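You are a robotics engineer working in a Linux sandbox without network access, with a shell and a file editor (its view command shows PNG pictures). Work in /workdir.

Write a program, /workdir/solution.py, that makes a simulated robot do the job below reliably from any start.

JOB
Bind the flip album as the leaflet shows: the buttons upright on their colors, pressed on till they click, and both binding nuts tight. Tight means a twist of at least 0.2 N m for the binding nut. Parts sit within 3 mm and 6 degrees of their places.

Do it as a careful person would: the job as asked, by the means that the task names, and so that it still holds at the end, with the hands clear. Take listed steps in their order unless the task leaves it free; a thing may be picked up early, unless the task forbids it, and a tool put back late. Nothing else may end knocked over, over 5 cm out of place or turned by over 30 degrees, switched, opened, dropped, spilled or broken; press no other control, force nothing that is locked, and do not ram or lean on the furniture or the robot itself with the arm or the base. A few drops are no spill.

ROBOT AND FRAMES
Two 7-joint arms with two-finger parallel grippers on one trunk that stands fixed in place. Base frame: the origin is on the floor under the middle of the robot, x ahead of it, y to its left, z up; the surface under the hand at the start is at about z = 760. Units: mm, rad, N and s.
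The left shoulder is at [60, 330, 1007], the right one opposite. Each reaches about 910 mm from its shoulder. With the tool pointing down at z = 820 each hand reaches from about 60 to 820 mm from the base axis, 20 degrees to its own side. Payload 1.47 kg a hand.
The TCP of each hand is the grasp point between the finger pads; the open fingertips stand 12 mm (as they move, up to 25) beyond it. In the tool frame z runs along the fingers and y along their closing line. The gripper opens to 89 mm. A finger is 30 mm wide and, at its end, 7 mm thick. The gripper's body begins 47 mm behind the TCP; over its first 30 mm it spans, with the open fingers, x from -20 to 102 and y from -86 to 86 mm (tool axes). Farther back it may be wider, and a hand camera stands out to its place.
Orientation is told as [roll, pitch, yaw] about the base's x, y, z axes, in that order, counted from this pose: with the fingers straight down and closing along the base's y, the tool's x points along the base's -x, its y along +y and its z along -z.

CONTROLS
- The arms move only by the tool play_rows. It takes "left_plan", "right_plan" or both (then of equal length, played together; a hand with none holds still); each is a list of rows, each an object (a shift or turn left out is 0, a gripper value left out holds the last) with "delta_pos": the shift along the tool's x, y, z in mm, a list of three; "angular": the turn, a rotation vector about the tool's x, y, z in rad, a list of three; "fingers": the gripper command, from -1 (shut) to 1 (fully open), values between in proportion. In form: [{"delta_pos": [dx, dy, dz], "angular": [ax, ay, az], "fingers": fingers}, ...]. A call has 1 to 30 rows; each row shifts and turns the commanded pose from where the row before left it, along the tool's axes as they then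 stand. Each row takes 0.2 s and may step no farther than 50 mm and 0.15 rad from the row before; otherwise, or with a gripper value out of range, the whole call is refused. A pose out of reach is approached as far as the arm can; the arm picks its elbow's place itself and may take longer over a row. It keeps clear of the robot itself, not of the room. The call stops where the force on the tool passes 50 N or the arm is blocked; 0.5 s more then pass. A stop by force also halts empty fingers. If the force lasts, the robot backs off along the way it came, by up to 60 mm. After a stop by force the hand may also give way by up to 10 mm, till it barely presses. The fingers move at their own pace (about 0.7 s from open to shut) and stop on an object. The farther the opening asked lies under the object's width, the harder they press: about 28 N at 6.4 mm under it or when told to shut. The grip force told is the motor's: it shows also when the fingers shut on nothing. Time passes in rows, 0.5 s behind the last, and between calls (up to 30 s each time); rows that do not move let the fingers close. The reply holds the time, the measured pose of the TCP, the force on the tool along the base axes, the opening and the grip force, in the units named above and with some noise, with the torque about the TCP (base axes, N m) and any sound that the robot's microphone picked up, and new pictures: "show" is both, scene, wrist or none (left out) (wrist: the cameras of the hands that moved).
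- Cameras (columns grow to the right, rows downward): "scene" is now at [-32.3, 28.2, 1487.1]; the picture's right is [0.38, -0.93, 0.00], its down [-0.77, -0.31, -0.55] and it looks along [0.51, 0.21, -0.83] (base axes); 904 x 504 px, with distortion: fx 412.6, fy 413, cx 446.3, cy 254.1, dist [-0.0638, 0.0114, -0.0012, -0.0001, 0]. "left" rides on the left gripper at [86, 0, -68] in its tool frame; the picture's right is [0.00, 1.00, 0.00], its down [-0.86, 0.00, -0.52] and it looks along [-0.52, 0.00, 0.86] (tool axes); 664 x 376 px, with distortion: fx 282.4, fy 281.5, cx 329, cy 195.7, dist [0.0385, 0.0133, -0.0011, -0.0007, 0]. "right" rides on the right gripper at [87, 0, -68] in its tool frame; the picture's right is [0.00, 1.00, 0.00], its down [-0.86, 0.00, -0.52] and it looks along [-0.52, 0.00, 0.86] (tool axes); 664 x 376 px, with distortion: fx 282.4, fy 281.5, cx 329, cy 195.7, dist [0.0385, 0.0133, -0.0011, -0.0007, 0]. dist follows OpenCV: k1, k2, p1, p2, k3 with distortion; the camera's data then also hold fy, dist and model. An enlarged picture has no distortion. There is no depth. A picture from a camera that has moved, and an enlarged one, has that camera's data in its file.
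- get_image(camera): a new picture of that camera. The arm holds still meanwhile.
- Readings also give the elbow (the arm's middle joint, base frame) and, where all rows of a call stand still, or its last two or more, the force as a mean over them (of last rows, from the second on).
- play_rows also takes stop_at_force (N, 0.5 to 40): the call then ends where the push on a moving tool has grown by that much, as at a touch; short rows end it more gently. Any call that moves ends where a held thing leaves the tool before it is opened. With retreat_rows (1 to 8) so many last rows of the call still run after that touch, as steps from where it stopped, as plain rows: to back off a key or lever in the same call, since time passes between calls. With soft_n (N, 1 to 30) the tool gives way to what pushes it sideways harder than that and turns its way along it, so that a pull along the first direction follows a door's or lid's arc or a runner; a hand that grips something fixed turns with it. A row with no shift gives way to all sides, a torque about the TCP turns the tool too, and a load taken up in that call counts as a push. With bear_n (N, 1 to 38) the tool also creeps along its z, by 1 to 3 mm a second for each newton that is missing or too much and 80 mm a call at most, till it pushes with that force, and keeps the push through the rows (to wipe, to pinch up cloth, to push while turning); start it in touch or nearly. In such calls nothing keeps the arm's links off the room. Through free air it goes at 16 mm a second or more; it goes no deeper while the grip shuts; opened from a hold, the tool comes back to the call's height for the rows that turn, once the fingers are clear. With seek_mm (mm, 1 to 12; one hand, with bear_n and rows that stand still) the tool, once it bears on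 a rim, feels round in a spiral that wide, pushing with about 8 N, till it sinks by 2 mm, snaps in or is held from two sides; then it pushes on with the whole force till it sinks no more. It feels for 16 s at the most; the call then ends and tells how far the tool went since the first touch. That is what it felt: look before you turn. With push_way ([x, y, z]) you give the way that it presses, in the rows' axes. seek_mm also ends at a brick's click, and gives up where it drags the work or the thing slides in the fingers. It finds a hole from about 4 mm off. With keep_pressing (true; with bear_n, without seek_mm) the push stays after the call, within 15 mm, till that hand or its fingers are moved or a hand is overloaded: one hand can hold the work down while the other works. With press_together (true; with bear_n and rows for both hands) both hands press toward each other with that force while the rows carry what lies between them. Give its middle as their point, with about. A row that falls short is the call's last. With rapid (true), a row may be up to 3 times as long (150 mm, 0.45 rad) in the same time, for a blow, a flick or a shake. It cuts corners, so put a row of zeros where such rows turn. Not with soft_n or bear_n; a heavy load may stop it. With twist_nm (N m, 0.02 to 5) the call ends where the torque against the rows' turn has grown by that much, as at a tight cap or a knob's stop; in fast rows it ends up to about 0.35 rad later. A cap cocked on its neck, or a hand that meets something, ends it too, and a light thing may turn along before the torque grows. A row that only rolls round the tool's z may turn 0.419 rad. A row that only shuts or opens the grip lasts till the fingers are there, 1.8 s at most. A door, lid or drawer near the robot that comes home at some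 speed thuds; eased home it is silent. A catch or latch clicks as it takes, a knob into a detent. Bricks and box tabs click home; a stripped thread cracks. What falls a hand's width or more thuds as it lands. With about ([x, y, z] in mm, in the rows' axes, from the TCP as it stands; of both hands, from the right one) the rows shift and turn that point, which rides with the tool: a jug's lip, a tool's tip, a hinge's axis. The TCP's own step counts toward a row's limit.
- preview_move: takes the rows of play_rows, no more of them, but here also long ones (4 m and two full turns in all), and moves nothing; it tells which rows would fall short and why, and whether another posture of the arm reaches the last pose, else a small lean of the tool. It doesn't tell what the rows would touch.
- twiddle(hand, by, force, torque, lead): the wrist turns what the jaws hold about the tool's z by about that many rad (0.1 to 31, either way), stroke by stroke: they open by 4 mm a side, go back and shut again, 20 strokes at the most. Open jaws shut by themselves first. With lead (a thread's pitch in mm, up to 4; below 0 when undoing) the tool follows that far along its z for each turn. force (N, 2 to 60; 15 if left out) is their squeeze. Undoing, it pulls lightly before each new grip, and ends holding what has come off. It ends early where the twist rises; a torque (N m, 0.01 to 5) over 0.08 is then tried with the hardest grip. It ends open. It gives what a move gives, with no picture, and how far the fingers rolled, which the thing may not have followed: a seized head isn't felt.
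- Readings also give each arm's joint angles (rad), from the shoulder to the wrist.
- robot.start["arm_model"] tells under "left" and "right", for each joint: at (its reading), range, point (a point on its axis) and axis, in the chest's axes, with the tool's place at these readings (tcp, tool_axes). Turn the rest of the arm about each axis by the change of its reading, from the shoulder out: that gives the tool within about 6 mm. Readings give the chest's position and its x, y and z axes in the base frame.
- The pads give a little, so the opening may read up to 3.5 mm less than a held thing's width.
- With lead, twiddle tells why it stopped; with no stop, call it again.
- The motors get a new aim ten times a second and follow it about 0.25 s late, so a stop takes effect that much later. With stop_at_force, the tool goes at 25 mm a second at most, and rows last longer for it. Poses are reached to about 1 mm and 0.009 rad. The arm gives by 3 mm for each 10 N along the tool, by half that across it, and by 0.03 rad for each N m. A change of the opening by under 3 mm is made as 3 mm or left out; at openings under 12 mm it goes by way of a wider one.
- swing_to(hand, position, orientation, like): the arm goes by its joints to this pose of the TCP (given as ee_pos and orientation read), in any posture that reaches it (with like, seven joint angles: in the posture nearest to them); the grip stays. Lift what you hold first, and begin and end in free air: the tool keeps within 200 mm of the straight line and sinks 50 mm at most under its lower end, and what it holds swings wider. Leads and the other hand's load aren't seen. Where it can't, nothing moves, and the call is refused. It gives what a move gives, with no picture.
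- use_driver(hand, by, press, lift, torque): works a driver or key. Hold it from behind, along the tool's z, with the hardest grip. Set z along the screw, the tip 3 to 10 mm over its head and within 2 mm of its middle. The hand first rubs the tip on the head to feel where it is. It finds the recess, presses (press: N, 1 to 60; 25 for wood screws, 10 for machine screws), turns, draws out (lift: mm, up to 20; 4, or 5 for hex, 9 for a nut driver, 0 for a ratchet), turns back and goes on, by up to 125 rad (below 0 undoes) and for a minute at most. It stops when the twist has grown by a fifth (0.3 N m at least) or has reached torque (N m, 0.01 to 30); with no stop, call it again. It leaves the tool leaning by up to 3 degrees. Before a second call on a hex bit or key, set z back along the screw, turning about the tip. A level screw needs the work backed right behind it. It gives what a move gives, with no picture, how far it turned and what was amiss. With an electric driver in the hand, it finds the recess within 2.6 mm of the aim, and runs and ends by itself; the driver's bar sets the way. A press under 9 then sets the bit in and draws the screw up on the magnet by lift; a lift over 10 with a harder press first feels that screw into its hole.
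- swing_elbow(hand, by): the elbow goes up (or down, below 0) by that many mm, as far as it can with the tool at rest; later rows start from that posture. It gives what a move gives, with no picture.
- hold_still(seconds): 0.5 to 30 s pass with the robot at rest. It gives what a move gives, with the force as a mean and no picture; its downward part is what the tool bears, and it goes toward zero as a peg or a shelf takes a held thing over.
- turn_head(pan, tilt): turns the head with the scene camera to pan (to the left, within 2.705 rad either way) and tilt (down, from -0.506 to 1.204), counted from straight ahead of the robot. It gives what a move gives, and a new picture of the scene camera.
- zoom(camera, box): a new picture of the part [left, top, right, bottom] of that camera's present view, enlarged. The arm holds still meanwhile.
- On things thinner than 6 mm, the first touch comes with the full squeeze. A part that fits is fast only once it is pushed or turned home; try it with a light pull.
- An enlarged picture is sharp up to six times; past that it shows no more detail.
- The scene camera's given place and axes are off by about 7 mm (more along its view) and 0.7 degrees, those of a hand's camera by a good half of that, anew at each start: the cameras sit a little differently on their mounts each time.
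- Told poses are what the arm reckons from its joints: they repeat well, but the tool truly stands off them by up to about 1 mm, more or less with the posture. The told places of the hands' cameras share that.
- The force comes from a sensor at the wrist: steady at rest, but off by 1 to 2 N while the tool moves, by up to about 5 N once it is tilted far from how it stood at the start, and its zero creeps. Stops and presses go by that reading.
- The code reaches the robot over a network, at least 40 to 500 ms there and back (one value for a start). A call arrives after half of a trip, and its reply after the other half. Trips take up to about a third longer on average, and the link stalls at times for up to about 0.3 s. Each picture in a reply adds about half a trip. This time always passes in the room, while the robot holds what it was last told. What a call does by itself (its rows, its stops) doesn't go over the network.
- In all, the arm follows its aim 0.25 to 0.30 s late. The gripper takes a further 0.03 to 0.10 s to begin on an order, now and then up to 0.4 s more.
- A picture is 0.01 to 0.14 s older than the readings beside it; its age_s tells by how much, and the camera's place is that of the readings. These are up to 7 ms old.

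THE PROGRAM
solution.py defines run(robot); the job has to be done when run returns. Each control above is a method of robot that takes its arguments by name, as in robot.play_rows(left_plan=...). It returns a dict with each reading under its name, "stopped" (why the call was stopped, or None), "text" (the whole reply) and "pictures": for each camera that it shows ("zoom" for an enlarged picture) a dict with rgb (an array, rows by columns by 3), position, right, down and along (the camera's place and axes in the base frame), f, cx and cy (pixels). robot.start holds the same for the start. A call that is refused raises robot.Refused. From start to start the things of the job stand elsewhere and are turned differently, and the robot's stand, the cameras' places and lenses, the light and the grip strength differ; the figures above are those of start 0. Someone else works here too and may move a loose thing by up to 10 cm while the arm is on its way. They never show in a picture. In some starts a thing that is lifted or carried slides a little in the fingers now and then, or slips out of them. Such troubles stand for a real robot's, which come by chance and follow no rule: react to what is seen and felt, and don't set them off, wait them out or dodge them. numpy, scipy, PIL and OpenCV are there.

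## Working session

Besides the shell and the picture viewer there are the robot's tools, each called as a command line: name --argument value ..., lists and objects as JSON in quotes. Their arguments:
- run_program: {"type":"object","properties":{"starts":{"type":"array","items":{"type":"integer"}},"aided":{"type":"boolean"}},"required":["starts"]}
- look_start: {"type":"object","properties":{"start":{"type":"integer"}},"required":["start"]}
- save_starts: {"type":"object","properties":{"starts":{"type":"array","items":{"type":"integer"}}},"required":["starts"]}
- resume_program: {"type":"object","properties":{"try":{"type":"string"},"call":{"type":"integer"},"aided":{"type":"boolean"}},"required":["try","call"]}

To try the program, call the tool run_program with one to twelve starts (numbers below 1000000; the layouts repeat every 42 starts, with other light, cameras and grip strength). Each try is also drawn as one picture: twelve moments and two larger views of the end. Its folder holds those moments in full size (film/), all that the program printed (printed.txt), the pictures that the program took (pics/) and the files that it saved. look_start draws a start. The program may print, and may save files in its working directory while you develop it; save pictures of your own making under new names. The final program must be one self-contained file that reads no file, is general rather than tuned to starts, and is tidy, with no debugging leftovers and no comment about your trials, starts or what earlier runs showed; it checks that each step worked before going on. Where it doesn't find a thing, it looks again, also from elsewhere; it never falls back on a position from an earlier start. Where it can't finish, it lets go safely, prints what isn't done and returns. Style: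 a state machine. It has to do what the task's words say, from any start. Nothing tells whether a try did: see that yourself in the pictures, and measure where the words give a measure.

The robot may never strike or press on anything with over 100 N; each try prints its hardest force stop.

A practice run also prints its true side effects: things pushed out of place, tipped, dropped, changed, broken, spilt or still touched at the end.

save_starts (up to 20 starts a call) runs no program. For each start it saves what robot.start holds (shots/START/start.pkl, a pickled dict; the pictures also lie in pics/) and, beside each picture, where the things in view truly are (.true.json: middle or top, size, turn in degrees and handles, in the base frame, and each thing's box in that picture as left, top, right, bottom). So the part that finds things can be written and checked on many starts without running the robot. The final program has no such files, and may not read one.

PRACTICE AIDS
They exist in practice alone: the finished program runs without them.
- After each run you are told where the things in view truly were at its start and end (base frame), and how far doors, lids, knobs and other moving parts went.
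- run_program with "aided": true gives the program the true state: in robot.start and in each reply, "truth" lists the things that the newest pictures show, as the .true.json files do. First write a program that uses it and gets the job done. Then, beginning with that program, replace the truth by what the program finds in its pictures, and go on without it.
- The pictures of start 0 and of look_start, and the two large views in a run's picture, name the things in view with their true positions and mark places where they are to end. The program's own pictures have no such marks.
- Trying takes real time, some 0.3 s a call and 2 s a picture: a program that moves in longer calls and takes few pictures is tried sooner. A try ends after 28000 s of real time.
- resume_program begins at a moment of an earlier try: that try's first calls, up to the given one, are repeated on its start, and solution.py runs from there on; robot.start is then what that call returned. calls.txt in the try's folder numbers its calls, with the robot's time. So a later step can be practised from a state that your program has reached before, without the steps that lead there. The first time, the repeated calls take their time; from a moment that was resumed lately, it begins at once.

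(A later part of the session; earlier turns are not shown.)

```bash
cd /workdir; cat src/20_view.py src/30_parts.py
```

```text
# ---------------------------------------------------------------- pictures and edge fitting

def told_camera(picture):
    u, _, v = np.linalg.svd(np.array([picture['right'], picture['down'], picture['along']]).T)
    T = pose(picture['position'])
    T[:3, :3] = u @ v
    return T


class View:
    """A picture, free of distortion, and the pose of the camera that took it."""

    def __init__(self, picture, camera=None):
        self.camera = told_camera(picture) if camera is None else camera
        self.f = picture['f']
        self.centre = np.array([picture['cx'], picture['cy']])
        self.rgb = np.ascontiguousarray(picture['rgb'])
        if picture.get('dist') is not None:
            lens = np.array([[self.f, 0, picture['cx']], [0, self.f, picture['cy']], [0, 0, 1]])
            actual = lens.copy()
            actual[1, 1] = picture.get('fy', self.f)
            self.rgb = cv2.undistort(self.rgb, actual, np.array(picture['dist'], float), None, lens)
        self.size = np.array(self.rgb.shape[1::-1])
        self.tone = toned(self.rgb, 1.0)
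        self.hidden = np.zeros(self.rgb.shape[:2], np.uint8)

    def project(self, points):
        d = (np.asarray(points, float) - self.camera[:3, 3]) @ self.camera[:3, :3]
        return d[..., :2] / np.maximum(d[..., 2:], 1.0) * self.f + self.centre

    def shows(self, uv, border=3):
        inside = np.all((uv >= border) & (uv < self.size - 1 - border), axis=-1)
        u, v = np.moveaxis(np.clip(uv, 0, self.size - 1).astype(int), -1, 0)
        return inside & (self.hidden[v, u] == 0)

    def hide(self, points):
        hull = cv2.convexHull(np.clip(self.project(points), -1e4, 1e4).astype(np.int32))
        cv2.fillConvexPoly(self.hidden, hull, 1)

    def slid(self, T, z):
        """The pose that looks the same as T but lies at height z."""
        ray = T[:3, 3] - self.camera[:3, 3]
        return shifted(T, ray * (z - T[2, 3]) / ray[2])

    def mm_per_pixel(self, point):
        return (point - self.camera[:3, 3]) @ self.camera[:3, 2] / self.f

    def flattened(self, T, half, step):
        """The plane z = 0 of T as seen from above (rows along x, columns along y), and where it shows."""
        xs, ys = (np.arange(-round(h / step), round(h / step) + 1) * step for h in half)
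        uv = self.project(moved(T, np.stack(np.broadcast_arrays(xs[:, None], ys[None], 0.0), -1)))
        shrink = step / self.mm_per_pixel(T[:3, 3])
        source = cv2.GaussianBlur(self.rgb, (0, 0), 0.35 * shrink) if shrink > 1.5 else self.rgb
        flat = cv2.remap(source, uv.astype(np.float32), None, cv2.INTER_LINEAR, borderMode=cv2.BORDER_REPLICATE)
        return flat, self.shows(uv)

    def edges(self, points, tangents, reach):
        """For each model point: the image normal, the offset along it to the best edge, whether the
        point is in sight, and how clear that edge is (0 to 1)."""
        uv = self.project(points)
        along = self.project(points + 0.01 * tangents) - uv
        along /= np.linalg.norm(along, axis=1, keepdims=True) + 1e-12
        normal = along[:, ::-1] * (1, -1)
        steps = np.arange(-reach - 1.5, reach + 1.6, 0.5)
        line = uv[:, None] + steps[None, :, None] * normal[:, None]
        profile = np.mean([cv2.remap(self.tone, (line + k * along[:, None]).astype(np.float32), None,
                                     cv2.INTER_LINEAR, borderMode=cv2.BORDER_REPLICATE)
                           for k in (-3, -1.5, 0, 1.5, 3)], axis=0)
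        slope = np.linalg.norm(profile[:, 2:] - profile[:, :-2], axis=2)
        steps, middle = steps[2:-2], slope[:, 1:-1]
        peak = (middle >= slope[:, :-2]) & (middle >= slope[:, 2:]) & (middle > FAINTEST_EDGE)
        merit = peak * np.sqrt(middle) * np.exp(-(steps / reach) ** 2)
        i, j = np.arange(len(uv)), merit.argmax(1)
        a, b, c = slope[i, j], slope[i, j + 1], slope[i, j + 2]
        offset = steps[j] + np.clip(0.25 * (a - c) / np.minimum(a - 2 * b + c, -1e-6), -0.5, 0.5)
        shown = self.shows(uv)
        return normal, offset, shown, (shown & (merit[i, j] > 0)) * b * b / (b * b + FAIR_EDGE ** 2)


def toned(rgb, blur):
    """Brightness on a scale on which edges in shadow count nearly as much as lit ones."""
    return cv2.GaussianBlur(16 * np.sqrt(rgb.astype(np.float32) + 4), (0, 0), blur)


def refine(views, outline, T, spread, reaches):
    """Fits the pose T of an outline to the edges in the views.

    outline(view, eye) gives points and tangents in the thing's frame; spread tells how far T may be off
    (three shifts, three turns); reaches are the search widths in mm. Returns the pose and the share of
    the outline that lies on edges.
    """
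    spread = np.array(spread, float)
    nudges = np.eye(6) * (0.05, 0.05, 0.05, 0.001, 0.001, 0.001)
    x = np.zeros(6)
    for reach in (*reaches, reaches[-1]):
        now, columns = T @ pose(x[:3], x[3:]), []
        for view in views:
            points, tangents = outline(view, moved(np.linalg.inv(now), view.camera[:3, 3]))
            pixels = max(2.0, reach / view.mm_per_pixel(now[:3, 3]))
            normal, *found = view.edges(moved(now, points), tangents @ now[:3, :3].T, pixels)
            uv = view.project(moved(now, points))
            slopes = [((view.project(moved(T @ pose(*np.split(x + n, 2)), points)) - uv) * normal).sum(1) / n.max()
                      for n in nudges]
            columns.append((np.array(slopes).T, *found))
        J, gap, shown, clear = map(np.concatenate, zip(*columns))
        if clear.sum() < 8:
            return T, 0.0
        step, scale = np.zeros(6), max(0.5, pixels / 4)
        for _ in range(6):
            weight = clear / (scale ** 2 + (gap - J @ step) ** 2)
            step = np.linalg.solve(J.T @ (J * weight[:, None]) + np.diag(spread ** -2),
                                   J.T @ (gap * weight) - x / spread ** 2)
        x += step
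    on_edge = np.abs(gap - J @ step) < max(1.0, 0.15 / views[0].mm_per_pixel(T[:3, 3]))
    return T @ pose(x[:3], x[3:]), clear[on_edge].sum() / shown.sum()


def edge_field(flat, shown):
    """Edge directions (as the cosine and sine of the doubled angle), at about equal weight for all edges."""
    tone = toned(flat, 0.7)
    dx, dy = (cv2.Sobel(tone, cv2.CV_32F, *order, scale=1 / 8) for order in ((0, 1), (1, 0)))
    weight = cv2.erode(shown.astype(np.uint8), np.ones((5, 5))) / ((dx * dx + dy * dy).sum(2) + CLEAR_EDGE ** 2)
    return [cv2.GaussianBlur((c.sum(2) * weight).astype(np.float32), (0, 0), 0.7)
            for c in (dx * dx - dy * dy, 2 * dx * dy)]


def match(field, step, outline, yaws, eye):
    """How well an outline, as it looks from eye, fits at each cell of an edge field, and at which yaw best."""
    best, best_yaw = np.full(field[0].shape, -1, np.float32), np.zeros(field[0].shape, np.float32)
    for yaw in yaws:
        spun = level(0, 0, 0, yaw)
        points, tangents = (a @ spun[:3, :3].T for a in outline(eye @ spun[:3, :3]))
        flat, ahead = ((eye + (p - eye) * eye[2] / (eye[2] - p[:, 2:]))[:, :2]
                       for p in (points, points + 0.01 * tangents))
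        angle = 2 * np.arctan2(*(ahead - flat).T[::-1]) + np.pi
        cells = np.round(flat / step).astype(int)
        half = np.abs(cells).max(0)
        score = 0
        for channel, weights in zip(field, (np.cos(angle), np.sin(angle))):
            kernel = np.zeros(2 * half + 1, np.float32)
            np.add.at(kernel, tuple((cells + half).T), weights / len(points))
            score = score + cv2.filter2D(channel, -1, kernel, borderType=cv2.BORDER_CONSTANT)
        best_yaw[score > best] = yaw
        best = np.maximum(best, score)
    return best, best_yaw


def peaks(score, step, gap, count):
    """The highest places of a map, at least gap mm apart, as (score, x, y, cell) counted from its middle."""
    score, found = score.copy(), []
    for _ in range(count):
        cell = np.unravel_index(score.argmax(), score.shape)
        found.append((float(score[cell]), *((np.array(cell) - np.array(score.shape) // 2) * step), cell))
        cv2.circle(score, (int(cell[1]), int(cell[0])), int(gap / step), -9.0, -1)
    return found


def candidates(view, outline, guesses, within, yaws, step, count):
    """Searches round each guessed pose, in its plane, for so many matches. Returns their poses, best first."""
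    finds = []
    for guess in guesses:
        eye = moved(np.linalg.inv(guess), view.camera[:3, 3])
        extent = np.max([np.abs(moved(level(0, 0, 0, yaw), outline(eye)[0])) for yaw in yaws], axis=(0, 1))
        field = edge_field(*view.flattened(guess, extent[:2] + extent[2] + within + 2, step))
        score, yaw = match(field, step, outline, yaws, eye)
        near = tuple(slice(n // 2 - int(within / step), n // 2 + int(within / step) + 1) for n in score.shape)
        finds += [(value, guess @ level(x, y, 0, yaw[near][cell]))
                  for value, x, y, cell in peaks(score[near], step, 4 * step, count)]
    return [T for _, T in sorted(finds, key=lambda find: -find[0])]


def polished(view, outline, T, spread, step):
    """Fits a match that was found on a grid of that step. Returns pose and score."""
    return refine([view], lambda _, eye: outline(eye), T, spread, step * np.array([2.0, 1.4, 0.9, 0.7]))


def locate(view, outline, guesses, within, yaws, spread, step=0.6, tries=3):
    """The best fit (pose and score) round the guessed poses."""
    finds = candidates(view, outline, guesses, within, yaws, step, max(2, tries // len(guesses)))
    return max((polished(view, outline, T, spread, step) for T in finds[:tries]), key=lambda fit: fit[1])


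# ---------------------------------------------------------------- the kinds of parts
# A part's frame lies in the middle of its top face, with x toward the posts once it is in the album.
# Colours are shares of red and green (red, green and blue add up to 3) next to those of the board's wood,
# in dim and in bright light.

# A way to hold a part: the point between the pads, the tool's headings, the part's width there, how far
# the fingertips may go beyond that point, how far the tool may stand off it sideways, a penalty, and how
# far the tool may be pitched from straight down.
PITCHES = (0, *(sign * pitch for pitch in (0.08, 0.18, 0.3, 0.45, 0.6, 0.75) for sign in (1, -1)))
Hold = namedtuple('Hold', 'centre headings width depths offsets cost pitches', defaults=[PITCHES])
RIGHTING = np.array([0.5, 0.6])  # a part picked up with the tool pitched so far can be given a quarter turn,
FLIPPING = np.pi - np.array([0.6, 0.68])  # and with it pitched so far a thin one can be tipped over from upside down
OVERTURNED = (np.pi / 2, -np.pi / 2, np.pi)
ACROSS = (np.pi / 2, -np.pi / 2)
ALL_ROUND, HALF_ROUND = np.radians(np.arange(0, 360, 15)), np.radians(np.arange(0, 180, 3))
FINE_SWINGS = np.linspace(-0.28, 0.28, 15)
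BARE_CARD = ((1.02, 0.99),)     # the colour of a sheet's underside


def unlike(shades, colour):
    return np.min([np.linalg.norm(colour - shade, axis=-1) for shade in shades], axis=0)


class Kind:
    """Each kind gives its outline(eye); a round one that for standing upright, and its shape(eye) from any side."""
    round = False
    period = 2 * np.pi          # the turn after which it looks the same
    seat_turns = (0.0,)         # the turns at which it may go into the album
    leans = ring(0.14, 4)       # how it may lie when it doesn't lie level
    topples = ()                # the tilts at which a round one lies when it is overturned
    rights_itself = 0.0         # the greatest tilt from which it falls upright when it is let go
    spin = 0.45                 # how far it may turn as it falls
    swings = (0, -0.15, 0.15, -0.3, 0.3)  # how it may turn between the fingers
    seat_tilt = 0.2             # how far the tool may lean when it puts it in place
    seat_margin = 0             # the room that the fingers need there,
    seat_drop = MOST_DROP       # and how far over its place they may let go of it
    leeway = 2.2                # how far off its place's height it may show
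    vagueness = (0.05, 4)       # how far a close view may have its tilt and its height off
    least_score = 0.68
    spread = (2, 2, 3, 0.12, 0.12, 0.1)  # how far a fit may shift and turn it
    riser = holes = np.zeros((0, 3))

    def middle(self, T):
        return moved(T, (0, 0, -self.depth / 2))

    def heights(self, seat):
        """How far over its seat it meets what it goes onto, and how far over it it comes to rest."""
        return POST_HEIGHT + self.depth - seat[2, 3], 0.0

    def seated(self, miss):
        """Whether it counts as in its place when it shows at this pose, counted from there."""
        return np.hypot(*miss[:2, 3]) < 4 and abs(miss[2, 3]) < self.leeway and tilt_of(miss) < 0.1

    def yaws(self, within):
        """The turns to try when its yaw is known to within so much."""
        pitch = min(0.2, self.period / 3) if self.round else 0.035
        return np.arange(-min(within, self.period / 2), min(within, self.period / 2), pitch) + pitch / 2


class Sheet(Kind):
    """A page or the front cover."""
    spread, swings, rights_itself = (2, 2, 3, 0.05, 0.05, 0.03), FINE_SWINGS, 1.35
    holes = lattice([POST_X], [-POST_Y, POST_Y], [0])

    def __init__(self, name, shades, depth, marks, reliefs, holds=()):
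        self.name, self.shades, self.depth = name, shades, depth
        self.edges = joined(box(0, 0, 0, 29, 60), *(arc(*hole, 3.42) for hole in self.holes), marks)
        self.underside = joined(box(0, 0, -depth, 29, 60), *(arc(x, y, -depth, 4.0) for x, y, _ in self.holes))
        self.body = np.vstack([block(0, 0, 29, 60, 0, -depth), *reliefs])
        self.riser = block(0, 0, 14, 45, -depth)
        self.holds = [Hold((0, 0, -depth), ACROSS, 58, (3.5, 2), (0, -15, 15, -28, 28), 0),
                      Hold((0, 0, -depth), ACROSS, 58, (-0.3,), (0, -15, 15, -28, 28), MAKESHIFT),
                      Hold((0, 0, 0), ACROSS, 58, (3.5, 2), (-12, 12, -28, 28), 0, FLIPPING), *holds]

    def outline(self, eye):
        return self.edges if eye[2] > 0 else self.underside


def page(name, *shades):
    return Sheet(name, shades, 1.8, joined(box(-9, -28, 0, 16, 26), box(-9, -28, 6, 10.6, 20.6, 1.0)),
                 [block(-9, -28, 12, 22, 6), cylinder(-9.5, 27, 17, 6), block(-11, 27, 12, 22, 6)],
                 [Hold((-9, -22, 3), ACROSS, 21.2, (2.5, 1.5), (0,), 1.5)])


class Spacer(Kind):
    name, depth, period, seat_turns = 'spacer', 6.0, np.pi, (0.0, np.pi)
    least_score, spread, swings, spin = 0.75, (2, 2, 3, 0.05, 0.008, 0.03), FINE_SWINGS, 1.0
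    body, holes = block(0, 0, 7, 56, 0, -6), lattice([0], [-POST_Y, POST_Y], [0])
    riser = np.vstack([block(0, s * RAIL_Y, 22, 4, -6) for s in (-1, 1)])
    holds = [Hold((0, 0, -3), ACROSS, 14, (2.6, 1.6), (0, -8, 8), 0),
             Hold((0, 0, -3), ACROSS, 14, (2.6, 1.6, 0.6), (0, -16, 16, -30, 30), MAKESHIFT)]

    def outline(self, eye):
        return joined(box(0, 0, 0, 7, 56, 1.0, 1.5, eye, 6.0), *(arc(*hole, 3.45, pitch=0.6) for hole in self.holes))


class Washer(Kind):
    name, round, radius, depth, seat_turns = 'washer', True, 8.5, 3.6, ALL_ROUND
    leans, topples = ring(0.3, 4), (np.pi,)
    seat_margin, vagueness, least_score, rights_itself = 4, (0.15, 5), 0.6, 1.35
    shades = ((0.92, 0.97), (0.8, 0.93))
    body = cylinder(0, 0, 8.5, 0, -3.6)
    riser = np.vstack([cylinder(0, 0, 5.5, -3.6), cylinder(0, 0, 2.5, 4)])
    holds = [Hold((0, 0, -2), ALL_ROUND, 17, (4, 3), (0, -8, 8), 0),
             Hold((0, 0, -2), ALL_ROUND, 17, (1.3,), (0, -8, 8), MAKESHIFT),
             Hold((0, 0, -2), ALL_ROUND, 17, (4, 3), (0, -8, 8), 0, FLIPPING),
             Hold((0, 0, -2), ALL_ROUND, 17, (1.7,), (0, -8, 8), MAKESHIFT, (np.pi,))]
    rims = joined(*(arc(0, 0, z, radius, pitch=0.6) for z, radius in ((0, 3.42), (-0.74, 8.5), (-3.6, 8.0), (-3.6, 4.22))))

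    def yaws(self, within):
        return (0.0,)

    def outline(self, eye):
        return joined(drum(eye, 8.5, -0.74, -3.4), arc(0, 0, -0.74, 8.5, *facing(eye, 0, 0, 8.5)),
                      arc(0, 0, 0, 3.42, pitch=0.6))

    def shape(self, eye):
        return unhidden(joined(self.rims, flanks(eye, 0, 0, -0.74, -3.1, 8.5)), eye, [(7.9, -0.05, -3.55)])


class Button(Kind):
    round, radius, depth = True, 11.0, 10.0
    leans, topples = ring(0.5, 4), (np.pi / 2, np.pi)
    seat_tilt, seat_margin, seat_drop, least_score = 0.1, 2, -1, 0.7
    body = cylinder(0, 0, 11, 0, -10)
    holds = [Hold((0, 0, -5), ACROSS, 22, (3, 1.5, 0), (0, -8, 8), 0),
             Hold((0, 0, -5), ALL_ROUND, 22, (3, 1.5, 0), (0, -8, 8), 0.4),
             Hold((0, 0, -5), ALL_ROUND, 22, (1.5, 0), (-12, 12), MAKESHIFT),
             Hold((0, 0, -5), ALL_ROUND, 22, (-1.3,), (0, -8, 8), MAKESHIFT + 1),
             Hold((0, 0, -5), ALL_ROUND, 22, (3, 1), (0, 4), 2, np.pi / 2 - RIGHTING),
             Hold((0, 0, -5), ALL_ROUND, 22, (1.5, 0.5), (-4, -8), 0, (np.pi - 0.37,)),
             Hold((0, 0, -5), ALL_ROUND, 22, (3, 1.5, 0), (0, -8, 8), MAKESHIFT, OVERTURNED)]
    rims = joined(*(arc(0, 0, z, radius) for z, radius in ((0, 10.2), (-0.8, 11), (-9.6, 11), (-10, 10.6))))

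    def __init__(self, name, shades, peg_y, *icon):
        self.name, self.shades, self.peg_y = name, shades, peg_y
        self.icon = joined(*map(polygon, icon))

    def outline(self, eye):
        return joined(drum(eye, 11, -0.8, -9.6), self.icon)

    def shape(self, eye):
        silhouette = unhidden(joined(self.rims, flanks(eye, 0, 0, -0.8, -9.6, 11)), eye,
                              [(10.93, -0.8, -9.6), (10.15, 0, -10)], (1, -1))
        return joined(silhouette, arc(0, 0, -9.2, 2.7, pitch=0.5)) if eye[2] < -25 else silhouette

    def heights(self, seat):
        return PEG_HEIGHT, PEG_HEIGHT - 0.7


class Nut(Kind):
    name, round, radius, depth, period, seat_turns = 'nut', True, 12.4, 18.0, 2 * np.pi / NUT_TEETH, ALL_ROUND
    leans, topples = ring(0.25, 4), (0.98, np.pi / 2, np.pi)
    seat_tilt, seat_drop, leeway, least_score = 0.08, -1, 3.0, 0.66
    shades = ((1.42, 1.2), (1.3, 1.18))
    body = np.vstack([cylinder(0, 0, 12.4, 0, -9), cylinder(0, 0, 6, -9, -18)])
    holds = [Hold((0, 0, -4.5), ALL_ROUND, 24.8, (4, 2), (0, -8, 8), 0),
             Hold((0, 0, -4.5), ALL_ROUND, 24.8, (3, 1), (0, 4), 2, np.pi / 2 - RIGHTING),
             Hold((0, 0, -14.5), ALL_ROUND, 12, (0,), (0,), 0, np.pi - RIGHTING),
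             Hold((0, 0, -4.5), ALL_ROUND, 24.8, (3, 1.5), (0, -8, 8), MAKESHIFT, OVERTURNED),
             Hold((0, 0, -14.5), ALL_ROUND, 12, (3,), (0, -8, 8), MAKESHIFT, (np.pi,))]
    crown = joined(knurl(0, 11.57), knurl(-1, 12.58))
    rims = joined(crown, knurl(-8.2, 12.58), knurl(-9, 11.57),
                  *(arc(0, 0, z, radius, pitch=0.7) for z, radius in ((-9, 6), (-18, 6), (-18, 4.05))))

    def outline(self, eye):
        toward, half = facing(eye, 0, 0, 12.58)
        return joined(self.crown, knurl(-8.1, 12.58, toward, half - 0.1))

    def shape(self, eye):
        sides = flanks(eye, 0, 0, -1, -8.2, 12.5), flanks(eye, 0, 0, -9, -18, 6)
        return unhidden(joined(self.rims, *sides), eye, [(11.5, 0, -9), (5.9, -9, -18)])

    def heights(self, seat):
        entry, _ = super().heights(seat)
        return entry, entry - NUT_ENTRY


BUTTONS = [
    Button('pumpkin button', ((1.6, 0.96), (1.4, 0.95), (1.2, 0.95)), 42,
           '-6.8,3.9 -6.8,1.6 -7.4,0 -6.8,-1.6 -6.8,-3.9 -5.4,-5.7 -3.7,-6.6 -1.9,-6.85 0.9,-6.4 2.3,-5.6 3.5,-4.1 '
           '3.6,-1.7 3.9,-1.1 7,-1.6 7.2,0 4,0.8 3.6,1.7 3.5,4.1 2.3,5.6 0.9,6.4 -1.9,6.85 -3.7,6.6 -5.4,5.7',
           '-0.95,-3.95 -0.95,-1.3 1.7,-2.65', '-0.95,3.95 -0.95,1.3 1.7,2.65'),
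    Button('ghost button', ((0.85, 0.7), (0.95, 0.72)), 14,
           '-7.4,5.55 -7.4,-5.55 -1.5,-4.6 -0.2,-6.4 1.1,-6.9 1.7,-6.3 1.15,-4.2 4.4,-3.75 5.8,-3.1 7,-1.6 7.4,0 '
           '7,1.6 5.8,3.1 4.4,3.75 1.15,4.2 1.7,6.3 1.1,6.9 -0.2,6.4 -1.5,4.6'),
    Button('cat button', ((0.9, 1.36), (0.93, 1.27)), -14,
           '-7.4,-3.9 -6.5,-4.1 -5.9,-5.9 -2.7,-6.9 0.7,-5.5 0.5,-4 -2.8,-5 -4.9,-4.4 -5.4,-2.8 -3.6,-3.2 -1.8,-3.1 '
           '-0.3,-2.3 0.8,-1 2.4,-2.3 7.3,-2.2 5.6,0.4 5.6,3.2 7.3,5.8 2.4,5.9 0.9,4.6 -0.3,6 -2.4,6.8 -4.1,6.8 '
           '-6,6.1 -7.4,6.1'),
    Button('bat button', ((1.24, 1.22), (1.07, 1.17), (0.9, 1.1)), -42,
           '-0.25,-8.3 4.1,-4.6 1.3,-2.4 0.9,-1.2 4.2,-1 2.6,0 4.2,1 0.9,1.2 1.3,2.4 4.1,4.6 -0.25,8.3 -0.35,6.25 '
           '-3.1,5.15 -1.85,3.45 -4.1,2.15 -3.4,0.9 -4.5,0 -3.4,-0.9 -4.1,-2.15 -1.85,-3.45 -3.1,-5.15 -0.35,-6.25')]
BACK_COVER = page('back cover', (1.16, 1.04))
SHEETS = [page('green page', (0.91, 1.37)), page('cream page', (0.9, 0.99)),
          page('purple page', (0.85, 0.68)), page('orange page', (1.63, 0.97), (1.4, 0.95)),
          Sheet('front cover', ((0.83, 0.91),), 2.6,
                joined(*(arc(PEG_X, button.peg_y, 0, FIELD_RADIUS, pitch=1.5) for button in BUTTONS)),
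                [cylinder(PEG_X, button.peg_y, 2.5, PEG_HEIGHT) for button in BUTTONS],
                [Hold((PEG_X, 0, 2.2), ACROSS, 5, (1.7,), (0,), 2.5, (0,))])]
SPACER, WASHER, NUT = Spacer(), Washer(), Nut()

JIG = np.vstack([block(0, s * 65, 35, 4, 0.5) for s in (-1, 1)]
                + [block(r * 32, s * 58, 3, 11, 0.5) for r in (-1, 1) for s in (-1, 1)]
                + [cylinder(POST_X, s * POST_Y, 3, POST_HEIGHT) for s in (-1, 1)])


def board_outline(eye):
    return box(0, 0, 0, *BOARD_HALF, 5.0, 5.0, eye, BOARD_DEPTH)


def tip_outline(eye):
    """A post's tip: its flat top, the shoulder under its cone, and the thread down to its groove."""
    toward, half = facing(eye, 0, 0, 3)
    shoulder = np.arccos(max(-1.0, -0.6 * eye[2] / max(1.0, np.hypot(*eye[:2]))))
    return joined(arc(0, 0, 0, 2.0, pitch=0.25), arc(0, 0, -1.7, 3, toward, shoulder, 0.6),
                  flanks(eye, 0, 0, -1.7, -THREAD_LENGTH, 2.95), arc(0, 0, -THREAD_LENGTH, 3, toward, half - 0.2, 0.5))


def field_outline(eye):
    """The rim of the coloured field round a peg."""
    return arc(0, 0, 0, FIELD_RADIUS)


Step = namedtuple('Step', 'kind seat')


def leaflet():
    """The steps of the job: each part and its place in the album's frame."""
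    z = 0.0
    for sheet in SHEETS:
        yield Step(SPACER, level(POST_X, 0, z + SPACER.depth))
        z += SPACER.depth + sheet.depth
        yield Step(sheet, level(0, 0, z))
    for button in BUTTONS:
        yield Step(button, level(PEG_X, button.peg_y, z + button.depth))
    for kind in (WASHER, NUT):
        z += kind.depth
        for side in (1, -1):
            yield Step(kind, level(POST_X, side * POST_Y, z))


STEPS = list(leaflet())
```

```bash
cd /workdir; cat src/35_bench.py src/40_survey.py
```

```text
# ---------------------------------------------------------------- what is known of the workplace

class Part:
    def __init__(self, kind, T):
        self.kind, self.pose = kind, T
        self.seen_by = []       # the hands that have just measured it from near by,
        self.offset = np.zeros(3)  # and how far off this pose it then showed

    @property
    def middle(self):
        return self.kind.middle(self.pose)

    @property
    def body(self):
        return moved(self.pose, self.kind.body)


class Relief:
    """The heights of everything round the board, on a grid of 1 mm."""
    HALF = np.array([300, 640])

    def __init__(self, board, wall, points):
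        self.board, self.wall, self.frame = board, wall, np.linalg.inv(levelled(board, 0.0))
        x, y = np.ogrid[-self.HALF[0]:self.HALF[0] + 1, -self.HALF[1]:self.HALF[1] + 1]
        on_board = (np.abs(x) <= BOARD_HALF[0]) & (np.abs(y) <= BOARD_HALF[1])
        z = np.maximum(np.where(on_board, BOARD_Z, TABLE_Z), TABLE_Z + (x - wall) / WALL_SLOPE).astype(np.float32)
        np.maximum.at(z, self.cells(points), points[:, 2])
        self.maps = {0: z}

    def cells(self, points):
        cells = np.clip(np.rint(moved(self.frame, points)[..., :2]).astype(int) + self.HALF, 0, 2 * self.HALF)
        return cells[..., 0], cells[..., 1]

    def heights(self, points, margin=0):
        """The greatest height within margin (whole mm) of each point."""
        if margin not in self.maps:
            self.maps[margin] = cv2.dilate(self.maps[0], cv2.getStructuringElement(cv2.MORPH_ELLIPSE, (2 * margin + 1,) * 2))
        return self.maps[margin][self.cells(points)]

    def room(self, points, margin=0):
        """How far these points may sink before one touches."""
        return (points[..., 2] - self.heights(points, margin)).min(-1)

    def overreach(self, points):
        """How far these points stand in the wall behind the board."""
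        local = moved(self.frame, points)
        return max(0.0, (local[:, 0] - WALL_X - WALL_SLOPE * (local[:, 2] - TABLE_Z)).max())


class Bench:
    def __init__(self, board):
        self.board, self.album = board, levelled(board, ALBUM_Z)
        self.risers, self.loose = [], []
        self.clutter = []       # points on other things that are in the way of the step at hand
        self.wall = WALL_X      # is set back where the step at hand can't be done otherwise
        self.registered = False
        self.done = 0           # steps of the leaflet

    def move(self, by):
        """Moves the board with everything on it."""
        self.board, self.album = by @ self.board, by @ self.album
        for part in {*self.risers, *self.loose}:
            part.pose = by @ part.pose

    def seat(self, index=None):
        """A step's part in its place; by default that of the step at hand."""
        kind, seat = STEPS[self.done if index is None else index]
        return Part(kind, self.album @ seat)

    def bound(self):
        return [Part(BACK_COVER, self.album), *(self.seat(index) for index in range(self.done))]

    def top_sheet(self):
        return [part for part in self.bound() if isinstance(part.kind, Sheet)][-1]

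    def marks(self):
        """Where the album is measured for the step at hand: a button's field, or else the tips of the bare posts."""
        seat = self.seat()
        if seat.kind in BUTTONS:
            return [raised(seat.pose, -seat.kind.depth)]
        sides = (-1,) if self.bound()[-1].kind is NUT else (-1, 1)
        return [self.album @ level(POST_X, side * POST_Y, POST_HEIGHT) for side in sides]

    def wanted(self):
        return Counter(step.kind for step in STEPS[self.done:])

    def update(self, part, sighting):
        """Takes over a closer measurement of a loose part; the riser that it lies on goes with it."""
        T, z = sighting.part.pose, RISER_Z + part.kind.depth
        if part in self.risers and tilt_of(T) < 0.12 and abs(T[2, 3] - z) < 4:
            part.pose = sighting.view.slid(levelled(T), z)
        else:
            self.risers = [Part(riser.kind, riser.pose) if riser is part else riser for riser in self.risers]
            part.pose = settled(sighting, self.relief(without=[part]), 0).pose
        offset = T[:3, 3] - part.pose[:3, 3]
        part.offset = offset * min(0.8, 1.5 / max(abs(offset[2]), 0.1))

    def relief(self, without=(), plus=()):
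        parts = [part for part in (*self.bound(), *self.loose, *plus) if part not in without]
        risers = [moved(part.pose, part.kind.riser) for part in self.risers]
        return Relief(self.board, self.wall,
                      np.vstack([moved(self.album, JIG), *(part.body for part in parts), *risers, *self.clutter]))


# ---------------------------------------------------------------- finding the board and the parts

Sighting = namedtuple('Sighting', 'score part view')
Hint = namedtuple('Hint', 'value kind pose chart')
BOARD_SPREAD = (10, 10, 10, 0.012, 0.012, 0.02)
NEAR = 14.0  # how far round its supposed place a loose part is fitted


def find_board(view):
    """The board's pose in a wide picture, or None."""
    middle = view.slid(view.camera @ level(0, 0, 1), BOARD_Z)
    T, score = locate(view, board_outline, [level(*middle[:3, 3])], 400, np.radians(np.arange(-20, 21)),
                      BOARD_SPREAD, step=5.0)
    return T if score > 0.75 else None


def fit_board(views, board):
    """Fits the board's rim against the dark table."""
    tones = [view.tone for view in views]
    for view in views:
        view.tone = toned(np.minimum(view.rgb, 0.25 * np.percentile(view.rgb, 85, axis=(0, 1))), 1.0)
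    board, _ = refine(views, lambda _, eye: board_outline(eye), board, BOARD_SPREAD, (25, 20, 14, 10, 6, 4, 2))
    for view, tone in zip(views, tones):
        view.tone = tone
    return refine(views, lambda _, eye: board_outline(eye), board, BOARD_SPREAD, (1.5, 1.0))[0]


def sighted(view, part, score):
    """A fit counts for less if little of the part is in sight."""
    return Sighting(score * min(1.0, view.shows(view.project(part.body[::7])).mean() / 0.7), part, view)


def measure(view, part, within, yaws, guesses=None):
    """Fits a part within so many mm of its pose and near one of these turns, and also from the other guessed
    poses. By default those are the leans at which it may lie, tried only if it doesn't fit well."""
    kind, T = part.kind, part.pose
    step = max(0.5 if kind.round else 0.8, 1.3 * view.mm_per_pixel(T[:3, 3]))
    fit = locate(view, kind.outline, [T], within, yaws, kind.spread, step)
    if not kind.round and tilt_of(T) < 0.02:
        flat = locate(view, kind.outline, [T], within, yaws, (2, 2, 0.4, 0.003, 0.003, 0.03), step)
        flat = refine([view], lambda _, eye: kind.outline(eye), flat[0], kind.spread, (0.5 * step,))
        fit = flat if flat[1] > fit[1] - 0.02 else fit
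    if guesses is None and fit[1] < kind.least_score + 0.1:
        flat = level(*part.middle + UP * kind.depth / 2, yaw_of(T))
        guesses = [turned(U, part.middle, lean)
                   for lean, U in product(ring(0, 1) + kind.leans, [flat, T] if tilt_of(T) > 0.1 else [flat])]
    if guesses:
        other = locate(view, kind.outline, guesses, within, yaws, kind.spread, step, tries=6)
        fit = other if other[1] > fit[1] + 0.03 else fit
    return sighted(view, Part(kind, fit[0]), fit[1])


def measure_overturned(view, part):
    """Fits a round part that lies on its side or upside down near its place. Less likely, it is propped up."""
    kind, ground, fits = part.kind, part.body[:, 2].min(), []
    for tilt, propped, yaws in product(kind.topples, (0, 0.52), np.split(span(0.1, 2 * np.pi - 0.1, 0.2), 4)):
        lying = pose(turn=(0, tilt - propped, 0)) @ level(0, 0, kind.depth / 2)

        def outline(eye):
            points, tangents = kind.shape(moved(np.linalg.inv(lying), eye))
            return moved(lying, points), tangents @ lying[:3, :3].T

        guess = view.slid(level(*part.middle), ground - moved(lying, kind.body)[:, 2].min())
        T, score = locate(view, outline, [guess], NEAR, yaws, (2, 2, 6, 0.06, 0.06, 0.1),
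                          max(0.5, 1.3 * view.mm_per_pixel(part.middle)), tries=2)
        rests = abs(T[2, 3] - guess[2, 3]) < 18 and tilt_of(T) < 0.3
        fits.append(sighted(view, Part(kind, T @ lying), score * rests * (1 - 0.15 * propped)))
    return max(fits, key=lambda fit: evidence(fit, kind.shape))


def evidence(sighting, outline):
    """How much speaks for a fit: the points of its outline that lie on edges, less those that don't."""
    eye = moved(np.linalg.inv(sighting.part.pose), sighting.view.camera[:3, 3])
    return (2 * sighting.score - 1) * len(outline(eye)[0])


def measure_loose(view, part):
    """Fits a loose part near its place; a round one may have any turn, or be overturned."""
    kind = part.kind
    if not kind.round:
        return measure(view, part, NEAR, kind.yaws(0.12))
    if tilt_of(part.pose) > MOST_TOOL_TILT:
        part = Part(kind, raised(view.slid(level(*part.middle), part.body[:, 2].min() + kind.depth / 2), kind.depth / 2))
    upright, overturned = measure(view, part, NEAR, kind.yaws(np.pi)), measure_overturned(view, part)
    return overturned if evidence(overturned, kind.shape) > evidence(upright, kind.outline) else upright


def find_fallen(chart, part, known, roll):
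    """The likeliest fit, if any, of a sheet or a spacer that has fallen from about this pose and rolled over so far.
    It may lean steeply, or lie high up on the album."""
    kind, view, below = part.kind, chart.view, levelled(part.pose, BOARD_Z + 20)

    def possible(T):
        body = moved(T, kind.body[::23])
        return (-10 < np.percentile(body[:, 2] - chart.relief.heights(body), 2) < 15
                and not any(same_place(Part(kind, T), other) for other in known)
                and (not roll or chart.likeness(BARE_CARD, moved(T, block(0, 0, 22, 50, 0)[::23])) > 0.8))

    planes = [pose(view.slid(below, BOARD_Z + z)[:3, 3], lean) @ level(0, 0, 0, yaw_of(below)) @ pose(turn=(0, roll, 0))
              for slope, count in ((0, 1), (0.2, 6), (0.4, 12), (0.6, 18), (0.8, 12)) for lean in ring(slope, count)
              for z in np.arange(4 - 80 * slope, 66 + 50 * slope, 15)]
    fits = []
    for T in islice(filter(possible, candidates(view, kind.outline, planes, 80, span(-kind.spin, kind.spin, 0.07), 2.5, 2)), 16):
        T, _ = polished(view, kind.outline, T, (6, 6, 12, 0.15, 0.15, 0.06), 2.5)
        T, score = polished(view, kind.outline, T, kind.spread, 0.8)
        fits.append(sighted(view, Part(kind, T), score * possible(T)))
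    return sorted((fit for fit in fits if fit.score >= kind.least_score - 0.08), key=lambda fit: -fit.score)[:1]


def measure_load(hand):
    """The pose of the part in a hand, which may have slid or turned between the fingers; None if it doesn't show."""
    part, tool = hand.carried, hand.pose
    kind, pads = part.kind, moved(tool, (0, 0, fingertip(hand.opening) - 3))
    slips = [shifted(turned(part.pose, pads, angle * tool[:3, 1]), sink * tool[:3, 2])
             for sink, angle in product((-1.5, 0, 1.5, 3, 4.5), kind.swings)]
    score, seen, _ = measure(hand.view(part.body, 8), part, 7, kind.yaws(np.pi if kind.round else 0.05), slips)
    T = seen.pose
    if len(kind.holes):
        views = [hand.view(moved(T, [hole]), 8) for hole in kind.holes]
        T, score = refine(views, lambda _, eye: kind.outline(eye), T, (1, 1, 1, 0.01, 0.004, 0.01), (1.2, 0.8, 0.5, 0.3))
    return T if score >= kind.least_score - 0.15 else None


def find_mark(hand, outline, T, within, depth=0.01):
    """Where a mark of the album shows in a close picture: within so many mm of T, and about depth off its plane."""
    view = hand.view(moved(T, outline(np.zeros(3))[0]), within)
    found, score = locate(view, outline, [T], within, (0.0,), (2, 2, depth, 0.001, 0.001, 0.001), step=0.3, tries=6)
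    if score < 0.6:
        raise Setback('the album does not show clearly')
    return found[:3, 3]


def find_album(hand, bench, within):
    """The album's pose, from its marks."""
    album, marks = bench.album, bench.marks()
    if bench.seat().kind in BUTTONS:
        found = [find_mark(hand, field_outline, marks[0], min(within, 10), 0.5)]
    else:
        found = [find_mark(hand, tip_outline, mark, within) for mark in marks]
    places = moved(np.linalg.inv(album), [mark[:3, 3] for mark in marks])
    if len(found) == 2:
        eye, across = (hand.pose @ hand.mount)[:3, 3], found[1] - found[0]
        found = eye + (found - eye) * 2 * POST_Y / np.linalg.norm(across)
        album = level(0, 0, 0, np.arctan2(-across[0], across[1]))
    album = shifted(album, (found - moved(album, places)).mean(0))
    if abs(album[2, 3] - ALBUM_Z) > 4:
        raise Setback('the album does not sit in its jig')
    return album


def find_clutter(view, bench, part):
    """Points on what lies round a part on the dark table, beside or behind the board."""
    frame, half, eye = level(*part.pose[:2, 3], CLUTTER_Z), 45, view.camera[:3, 3]
    flat, shown = view.flattened(frame, (half, half), 1.0)
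    places = moved(frame, np.dstack([*np.indices(shown.shape) - half, np.zeros(shown.shape)]))
    rays = places[:, :, None] + (eye - places)[:, :, None] * span(-10, 20, 2)[:, None] / (eye[2] - CLUTTER_Z)
    bare = shown & (bench.relief().room(rays, 2) > 0) & (moved(np.linalg.inv(bench.board), places)[..., 0] > -BOARD_HALF[0])
    lit = bare & (flat.mean(2) > 0.27 * np.percentile(view.rgb.mean(2), 92))
    return places[cv2.morphologyEx(lit.astype(np.uint8), cv2.MORPH_OPEN, np.ones((3, 3))) > 0]


def settled(sighting, relief, slack):
    """The part slid along the line of sight till it rests on something, if that is within the view's vagueness
    and so many mm more."""
    _, part, view = sighting
    tilt, height = part.kind.vagueness
    T = levelled(part.pose) if tilt_of(part.pose) < tilt else part.pose
    shifts = sorted(span(-height - slack, height + slack, 0.25), key=abs)
    body = part.kind.body[::7] * (0.9, 0.9, 1)
    for U in (view.slid(T, T[2, 3] + shift) for shift in shifts):
        if abs(relief.room(moved(U, body))) <= 0.15:
            return Part(part.kind, U)
    return Part(part.kind, T)


class Chart:
    """What one view shows of a stretch of the workplace, seen from above in the plane of the parts' tops."""
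    STEP = 1.25

    def __init__(self, view, relief, middle, half):
        self.view, self.relief = view, relief
        self.frame = relief.board @ level(*middle)
        self.eye = moved(np.linalg.inv(self.frame), view.camera[:3, 3])
        flat, self.shown = view.flattened(self.frame, half, self.STEP)
        self.field = edge_field(flat, self.shown)
        bare, shown = view.flattened(relief.board, np.array(BOARD_HALF) - 5, 4.0)
        self.wood = np.median(bare[shown] if shown.any() else flat.reshape(-1, 3), axis=0) + 4
        self.colour, self.light = self.coloured(flat)
        cells = np.moveaxis(np.indices(self.shown.shape), 0, -1) - np.array(self.shown.shape) // 2
        self.places = moved(self.frame, np.dstack([cells * self.STEP, np.zeros(self.shown.shape)]))
        self.open = self.shown & (middle[0] + cells[..., 0] * self.STEP < relief.wall)

    def coloured(self, rgb):
        share = (rgb + 4.0) / self.wood
        return share[..., :2] / share.mean(-1, keepdims=True), share.mean(-1)

    @staticmethod
    def alike(shades, colour, light):
        return np.exp(-(unlike(shades, colour) / 0.13) ** 2) * (light > 0.12)

    def likeness(self, shades, points):
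        """The share of these points that show in one of these colours."""
        uv = np.clip(self.view.project(points), 0, self.view.size - 1).astype(int)
        return self.alike(shades, *self.coloured(self.view.rgb[uv[:, 1], uv[:, 0]])).mean()

    def cover(self, part):
        """Leaves what this part hides out of the search for colours."""
        hull = cv2.convexHull(self.view.project(part.body[::7]).astype(np.int32))
        mask = cv2.fillConvexPoly(np.zeros_like(self.view.hidden), hull, 1)
        self.open &= cv2.remap(mask, self.view.project(self.places).astype(np.float32), None, cv2.INTER_NEAREST) == 0

    def matches(self, outline, yaws, count, gap, bonus=0.0):
        score, yaw = match(self.field, self.STEP, outline, yaws, self.eye)
        return [(value, self.frame @ level(x, y, 0, yaw[cell]))
                for value, x, y, cell in peaks((score + bonus) * self.open, self.STEP, gap, count) if value > 0.25]

    def sheet_hints(self):
        for value, T in self.matches(lambda _: box(0, 0, 0, 29, 60), HALF_ROUND, 5, 40):
            bands = [self.view.flattened(T @ level(s * POST_X, 0, 0), (6, 30), 2.0)[0] for s in (-1, 1)]
            colours = [self.coloured(np.median(band, axis=(0, 1)))[0] for band in bands]
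            for kind in {min([BACK_COVER, *SHEETS], key=lambda kind: unlike(kind.shades, colour)) for colour in colours}:
                yield Hint(value - min(unlike(kind.shades, colour) for colour in colours), kind, T, self)

    def hints(self, kind):
        if kind is SPACER:
            for value, T in self.matches(SPACER.outline, HALF_ROUND, 8, 12):
                strip = self.view.flattened(T, (3, 50), 2.0)[0]
                if self.coloured(np.percentile(strip, 75, axis=(0, 1)))[1] < 0.6:
                    yield Hint(value, kind, T, self)
            return
        alike = self.alike(kind.shades, self.colour, self.light) * self.open
        disc = cv2.getStructuringElement(cv2.MORPH_ELLIPSE, (2 * round(kind.radius / self.STEP) + 1,) * 2)
        share = cv2.filter2D(alike.astype(np.float32), -1, disc / disc.sum())
        rim = lambda eye: drum(eye, kind.radius, 0, -min(kind.depth, 9))
        for value, T in self.matches(rim, (0.0,), 4, 22, 0.6 * share):
            if value > 0.6:
                yield Hint(value, kind, T, self)

    def fitted(self, kind, T):
        """Fits a part whose top shows at T; it is taken to lie on what the line of sight meets first."""
        for z in np.arange(ALBUM_Z + POST_HEIGHT, TABLE_Z, -1.0):
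            top = self.view.slid(T, z + kind.depth)
            if np.median(self.relief.heights(moved(top, ring(4, 6)))) >= z:
                break
        if kind.round:
            upright = measure(self.view, Part(kind, top), 7, kind.yaws(np.pi))
            return self.overturned(Part(kind, top)) if upright.score < kind.least_score else upright
        flips = np.arange(0, kind.period, np.pi)
        return measure(self.view, Part(kind, top), 4, np.add.outer(flips, kind.yaws(0.05)).ravel())

    def overturned(self, part):
        """Fits an overturned part. From afar much else looks like that, so its colour has to agree, and it is never sure."""
        score, part, view = measure_overturned(self.view, part)
        alike = self.likeness(part.kind.shades, part.body[::5]) > 0.4
        return Sighting(min(score, part.kind.least_score) * alike, part, view)


def same_place(a, b):
    """Whether two parts lie so that they can only be one and the same thing."""
    aligned = a.kind.round or np.abs(np.diag(a.pose.T @ b.pose)[:3]).min() > 0.95
    return (aligned and a.kind.round == b.kind.round and isinstance(a.kind, Sheet) == isinstance(b.kind, Sheet)
            and np.linalg.norm(a.middle[:2] - b.middle[:2]) < (14 if a.kind.round else 10)
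            and abs(a.middle[2] - b.middle[2]) < 20)


def confirmed(hints, wanted, known):
    """Follows up the hints, best first, till the wanted parts are found for sure. Known parts are passed by."""
    fits, kept = [], []
    for hint in sorted(hints, key=lambda hint: -hint.value):
        kind = hint.kind
        sure = [s for s in kept if s.part.kind is kind and s.score >= kind.least_score + 0.1]
        tried = [other for other, _ in fits if other.kind is kind]
        if len(sure) >= wanted[kind] or len(tried) >= wanted[kind] + 5 or any(apart(hint.pose, o.pose) < 8 for o in tried):
            continue
        fits.append((hint, hint.chart.fitted(kind, hint.pose)))
        kept = []
        for _, sighting in sorted(fits, key=lambda fit: fit[0].kind.least_score - fit[1].score - 0.4 * fit[0].value):
            part, others = sighting.part, [s.part for s in kept]
            if (sighting.score >= part.kind.least_score and sum(o.kind is part.kind for o in others) < wanted[part.kind]
                    and not any(same_place(part, other) for other in others + known)):
                kept.append(sighting)
    return kept


def sightings(charts, wanted, known):
    """The wanted parts (so many of each kind) that the charts show, apart from the known ones."""
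    hints = [hint for chart in charts if set(wanted) & set(SHEETS) for hint in chart.sheet_hints()]
    hints += [hint for chart in charts if SPACER in wanted for hint in chart.hints(SPACER)]
    found = confirmed(hints, wanted, known)
    parts = known + [sighting.part for sighting in found]
    covers = [part.pose for part in parts if part.kind is SHEETS[-1]]  # a part that lies on one is to be found
    for chart, part in product(charts, parts):
        if not any(apart(part.pose, cover) < 25 and part.pose[2, 3] <= cover[2, 3] for cover in covers):
            chart.cover(part)
    return found + confirmed([hint for chart, kind in product(charts, wanted) if kind.round
                              for hint in chart.hints(kind)], wanted, known)
```

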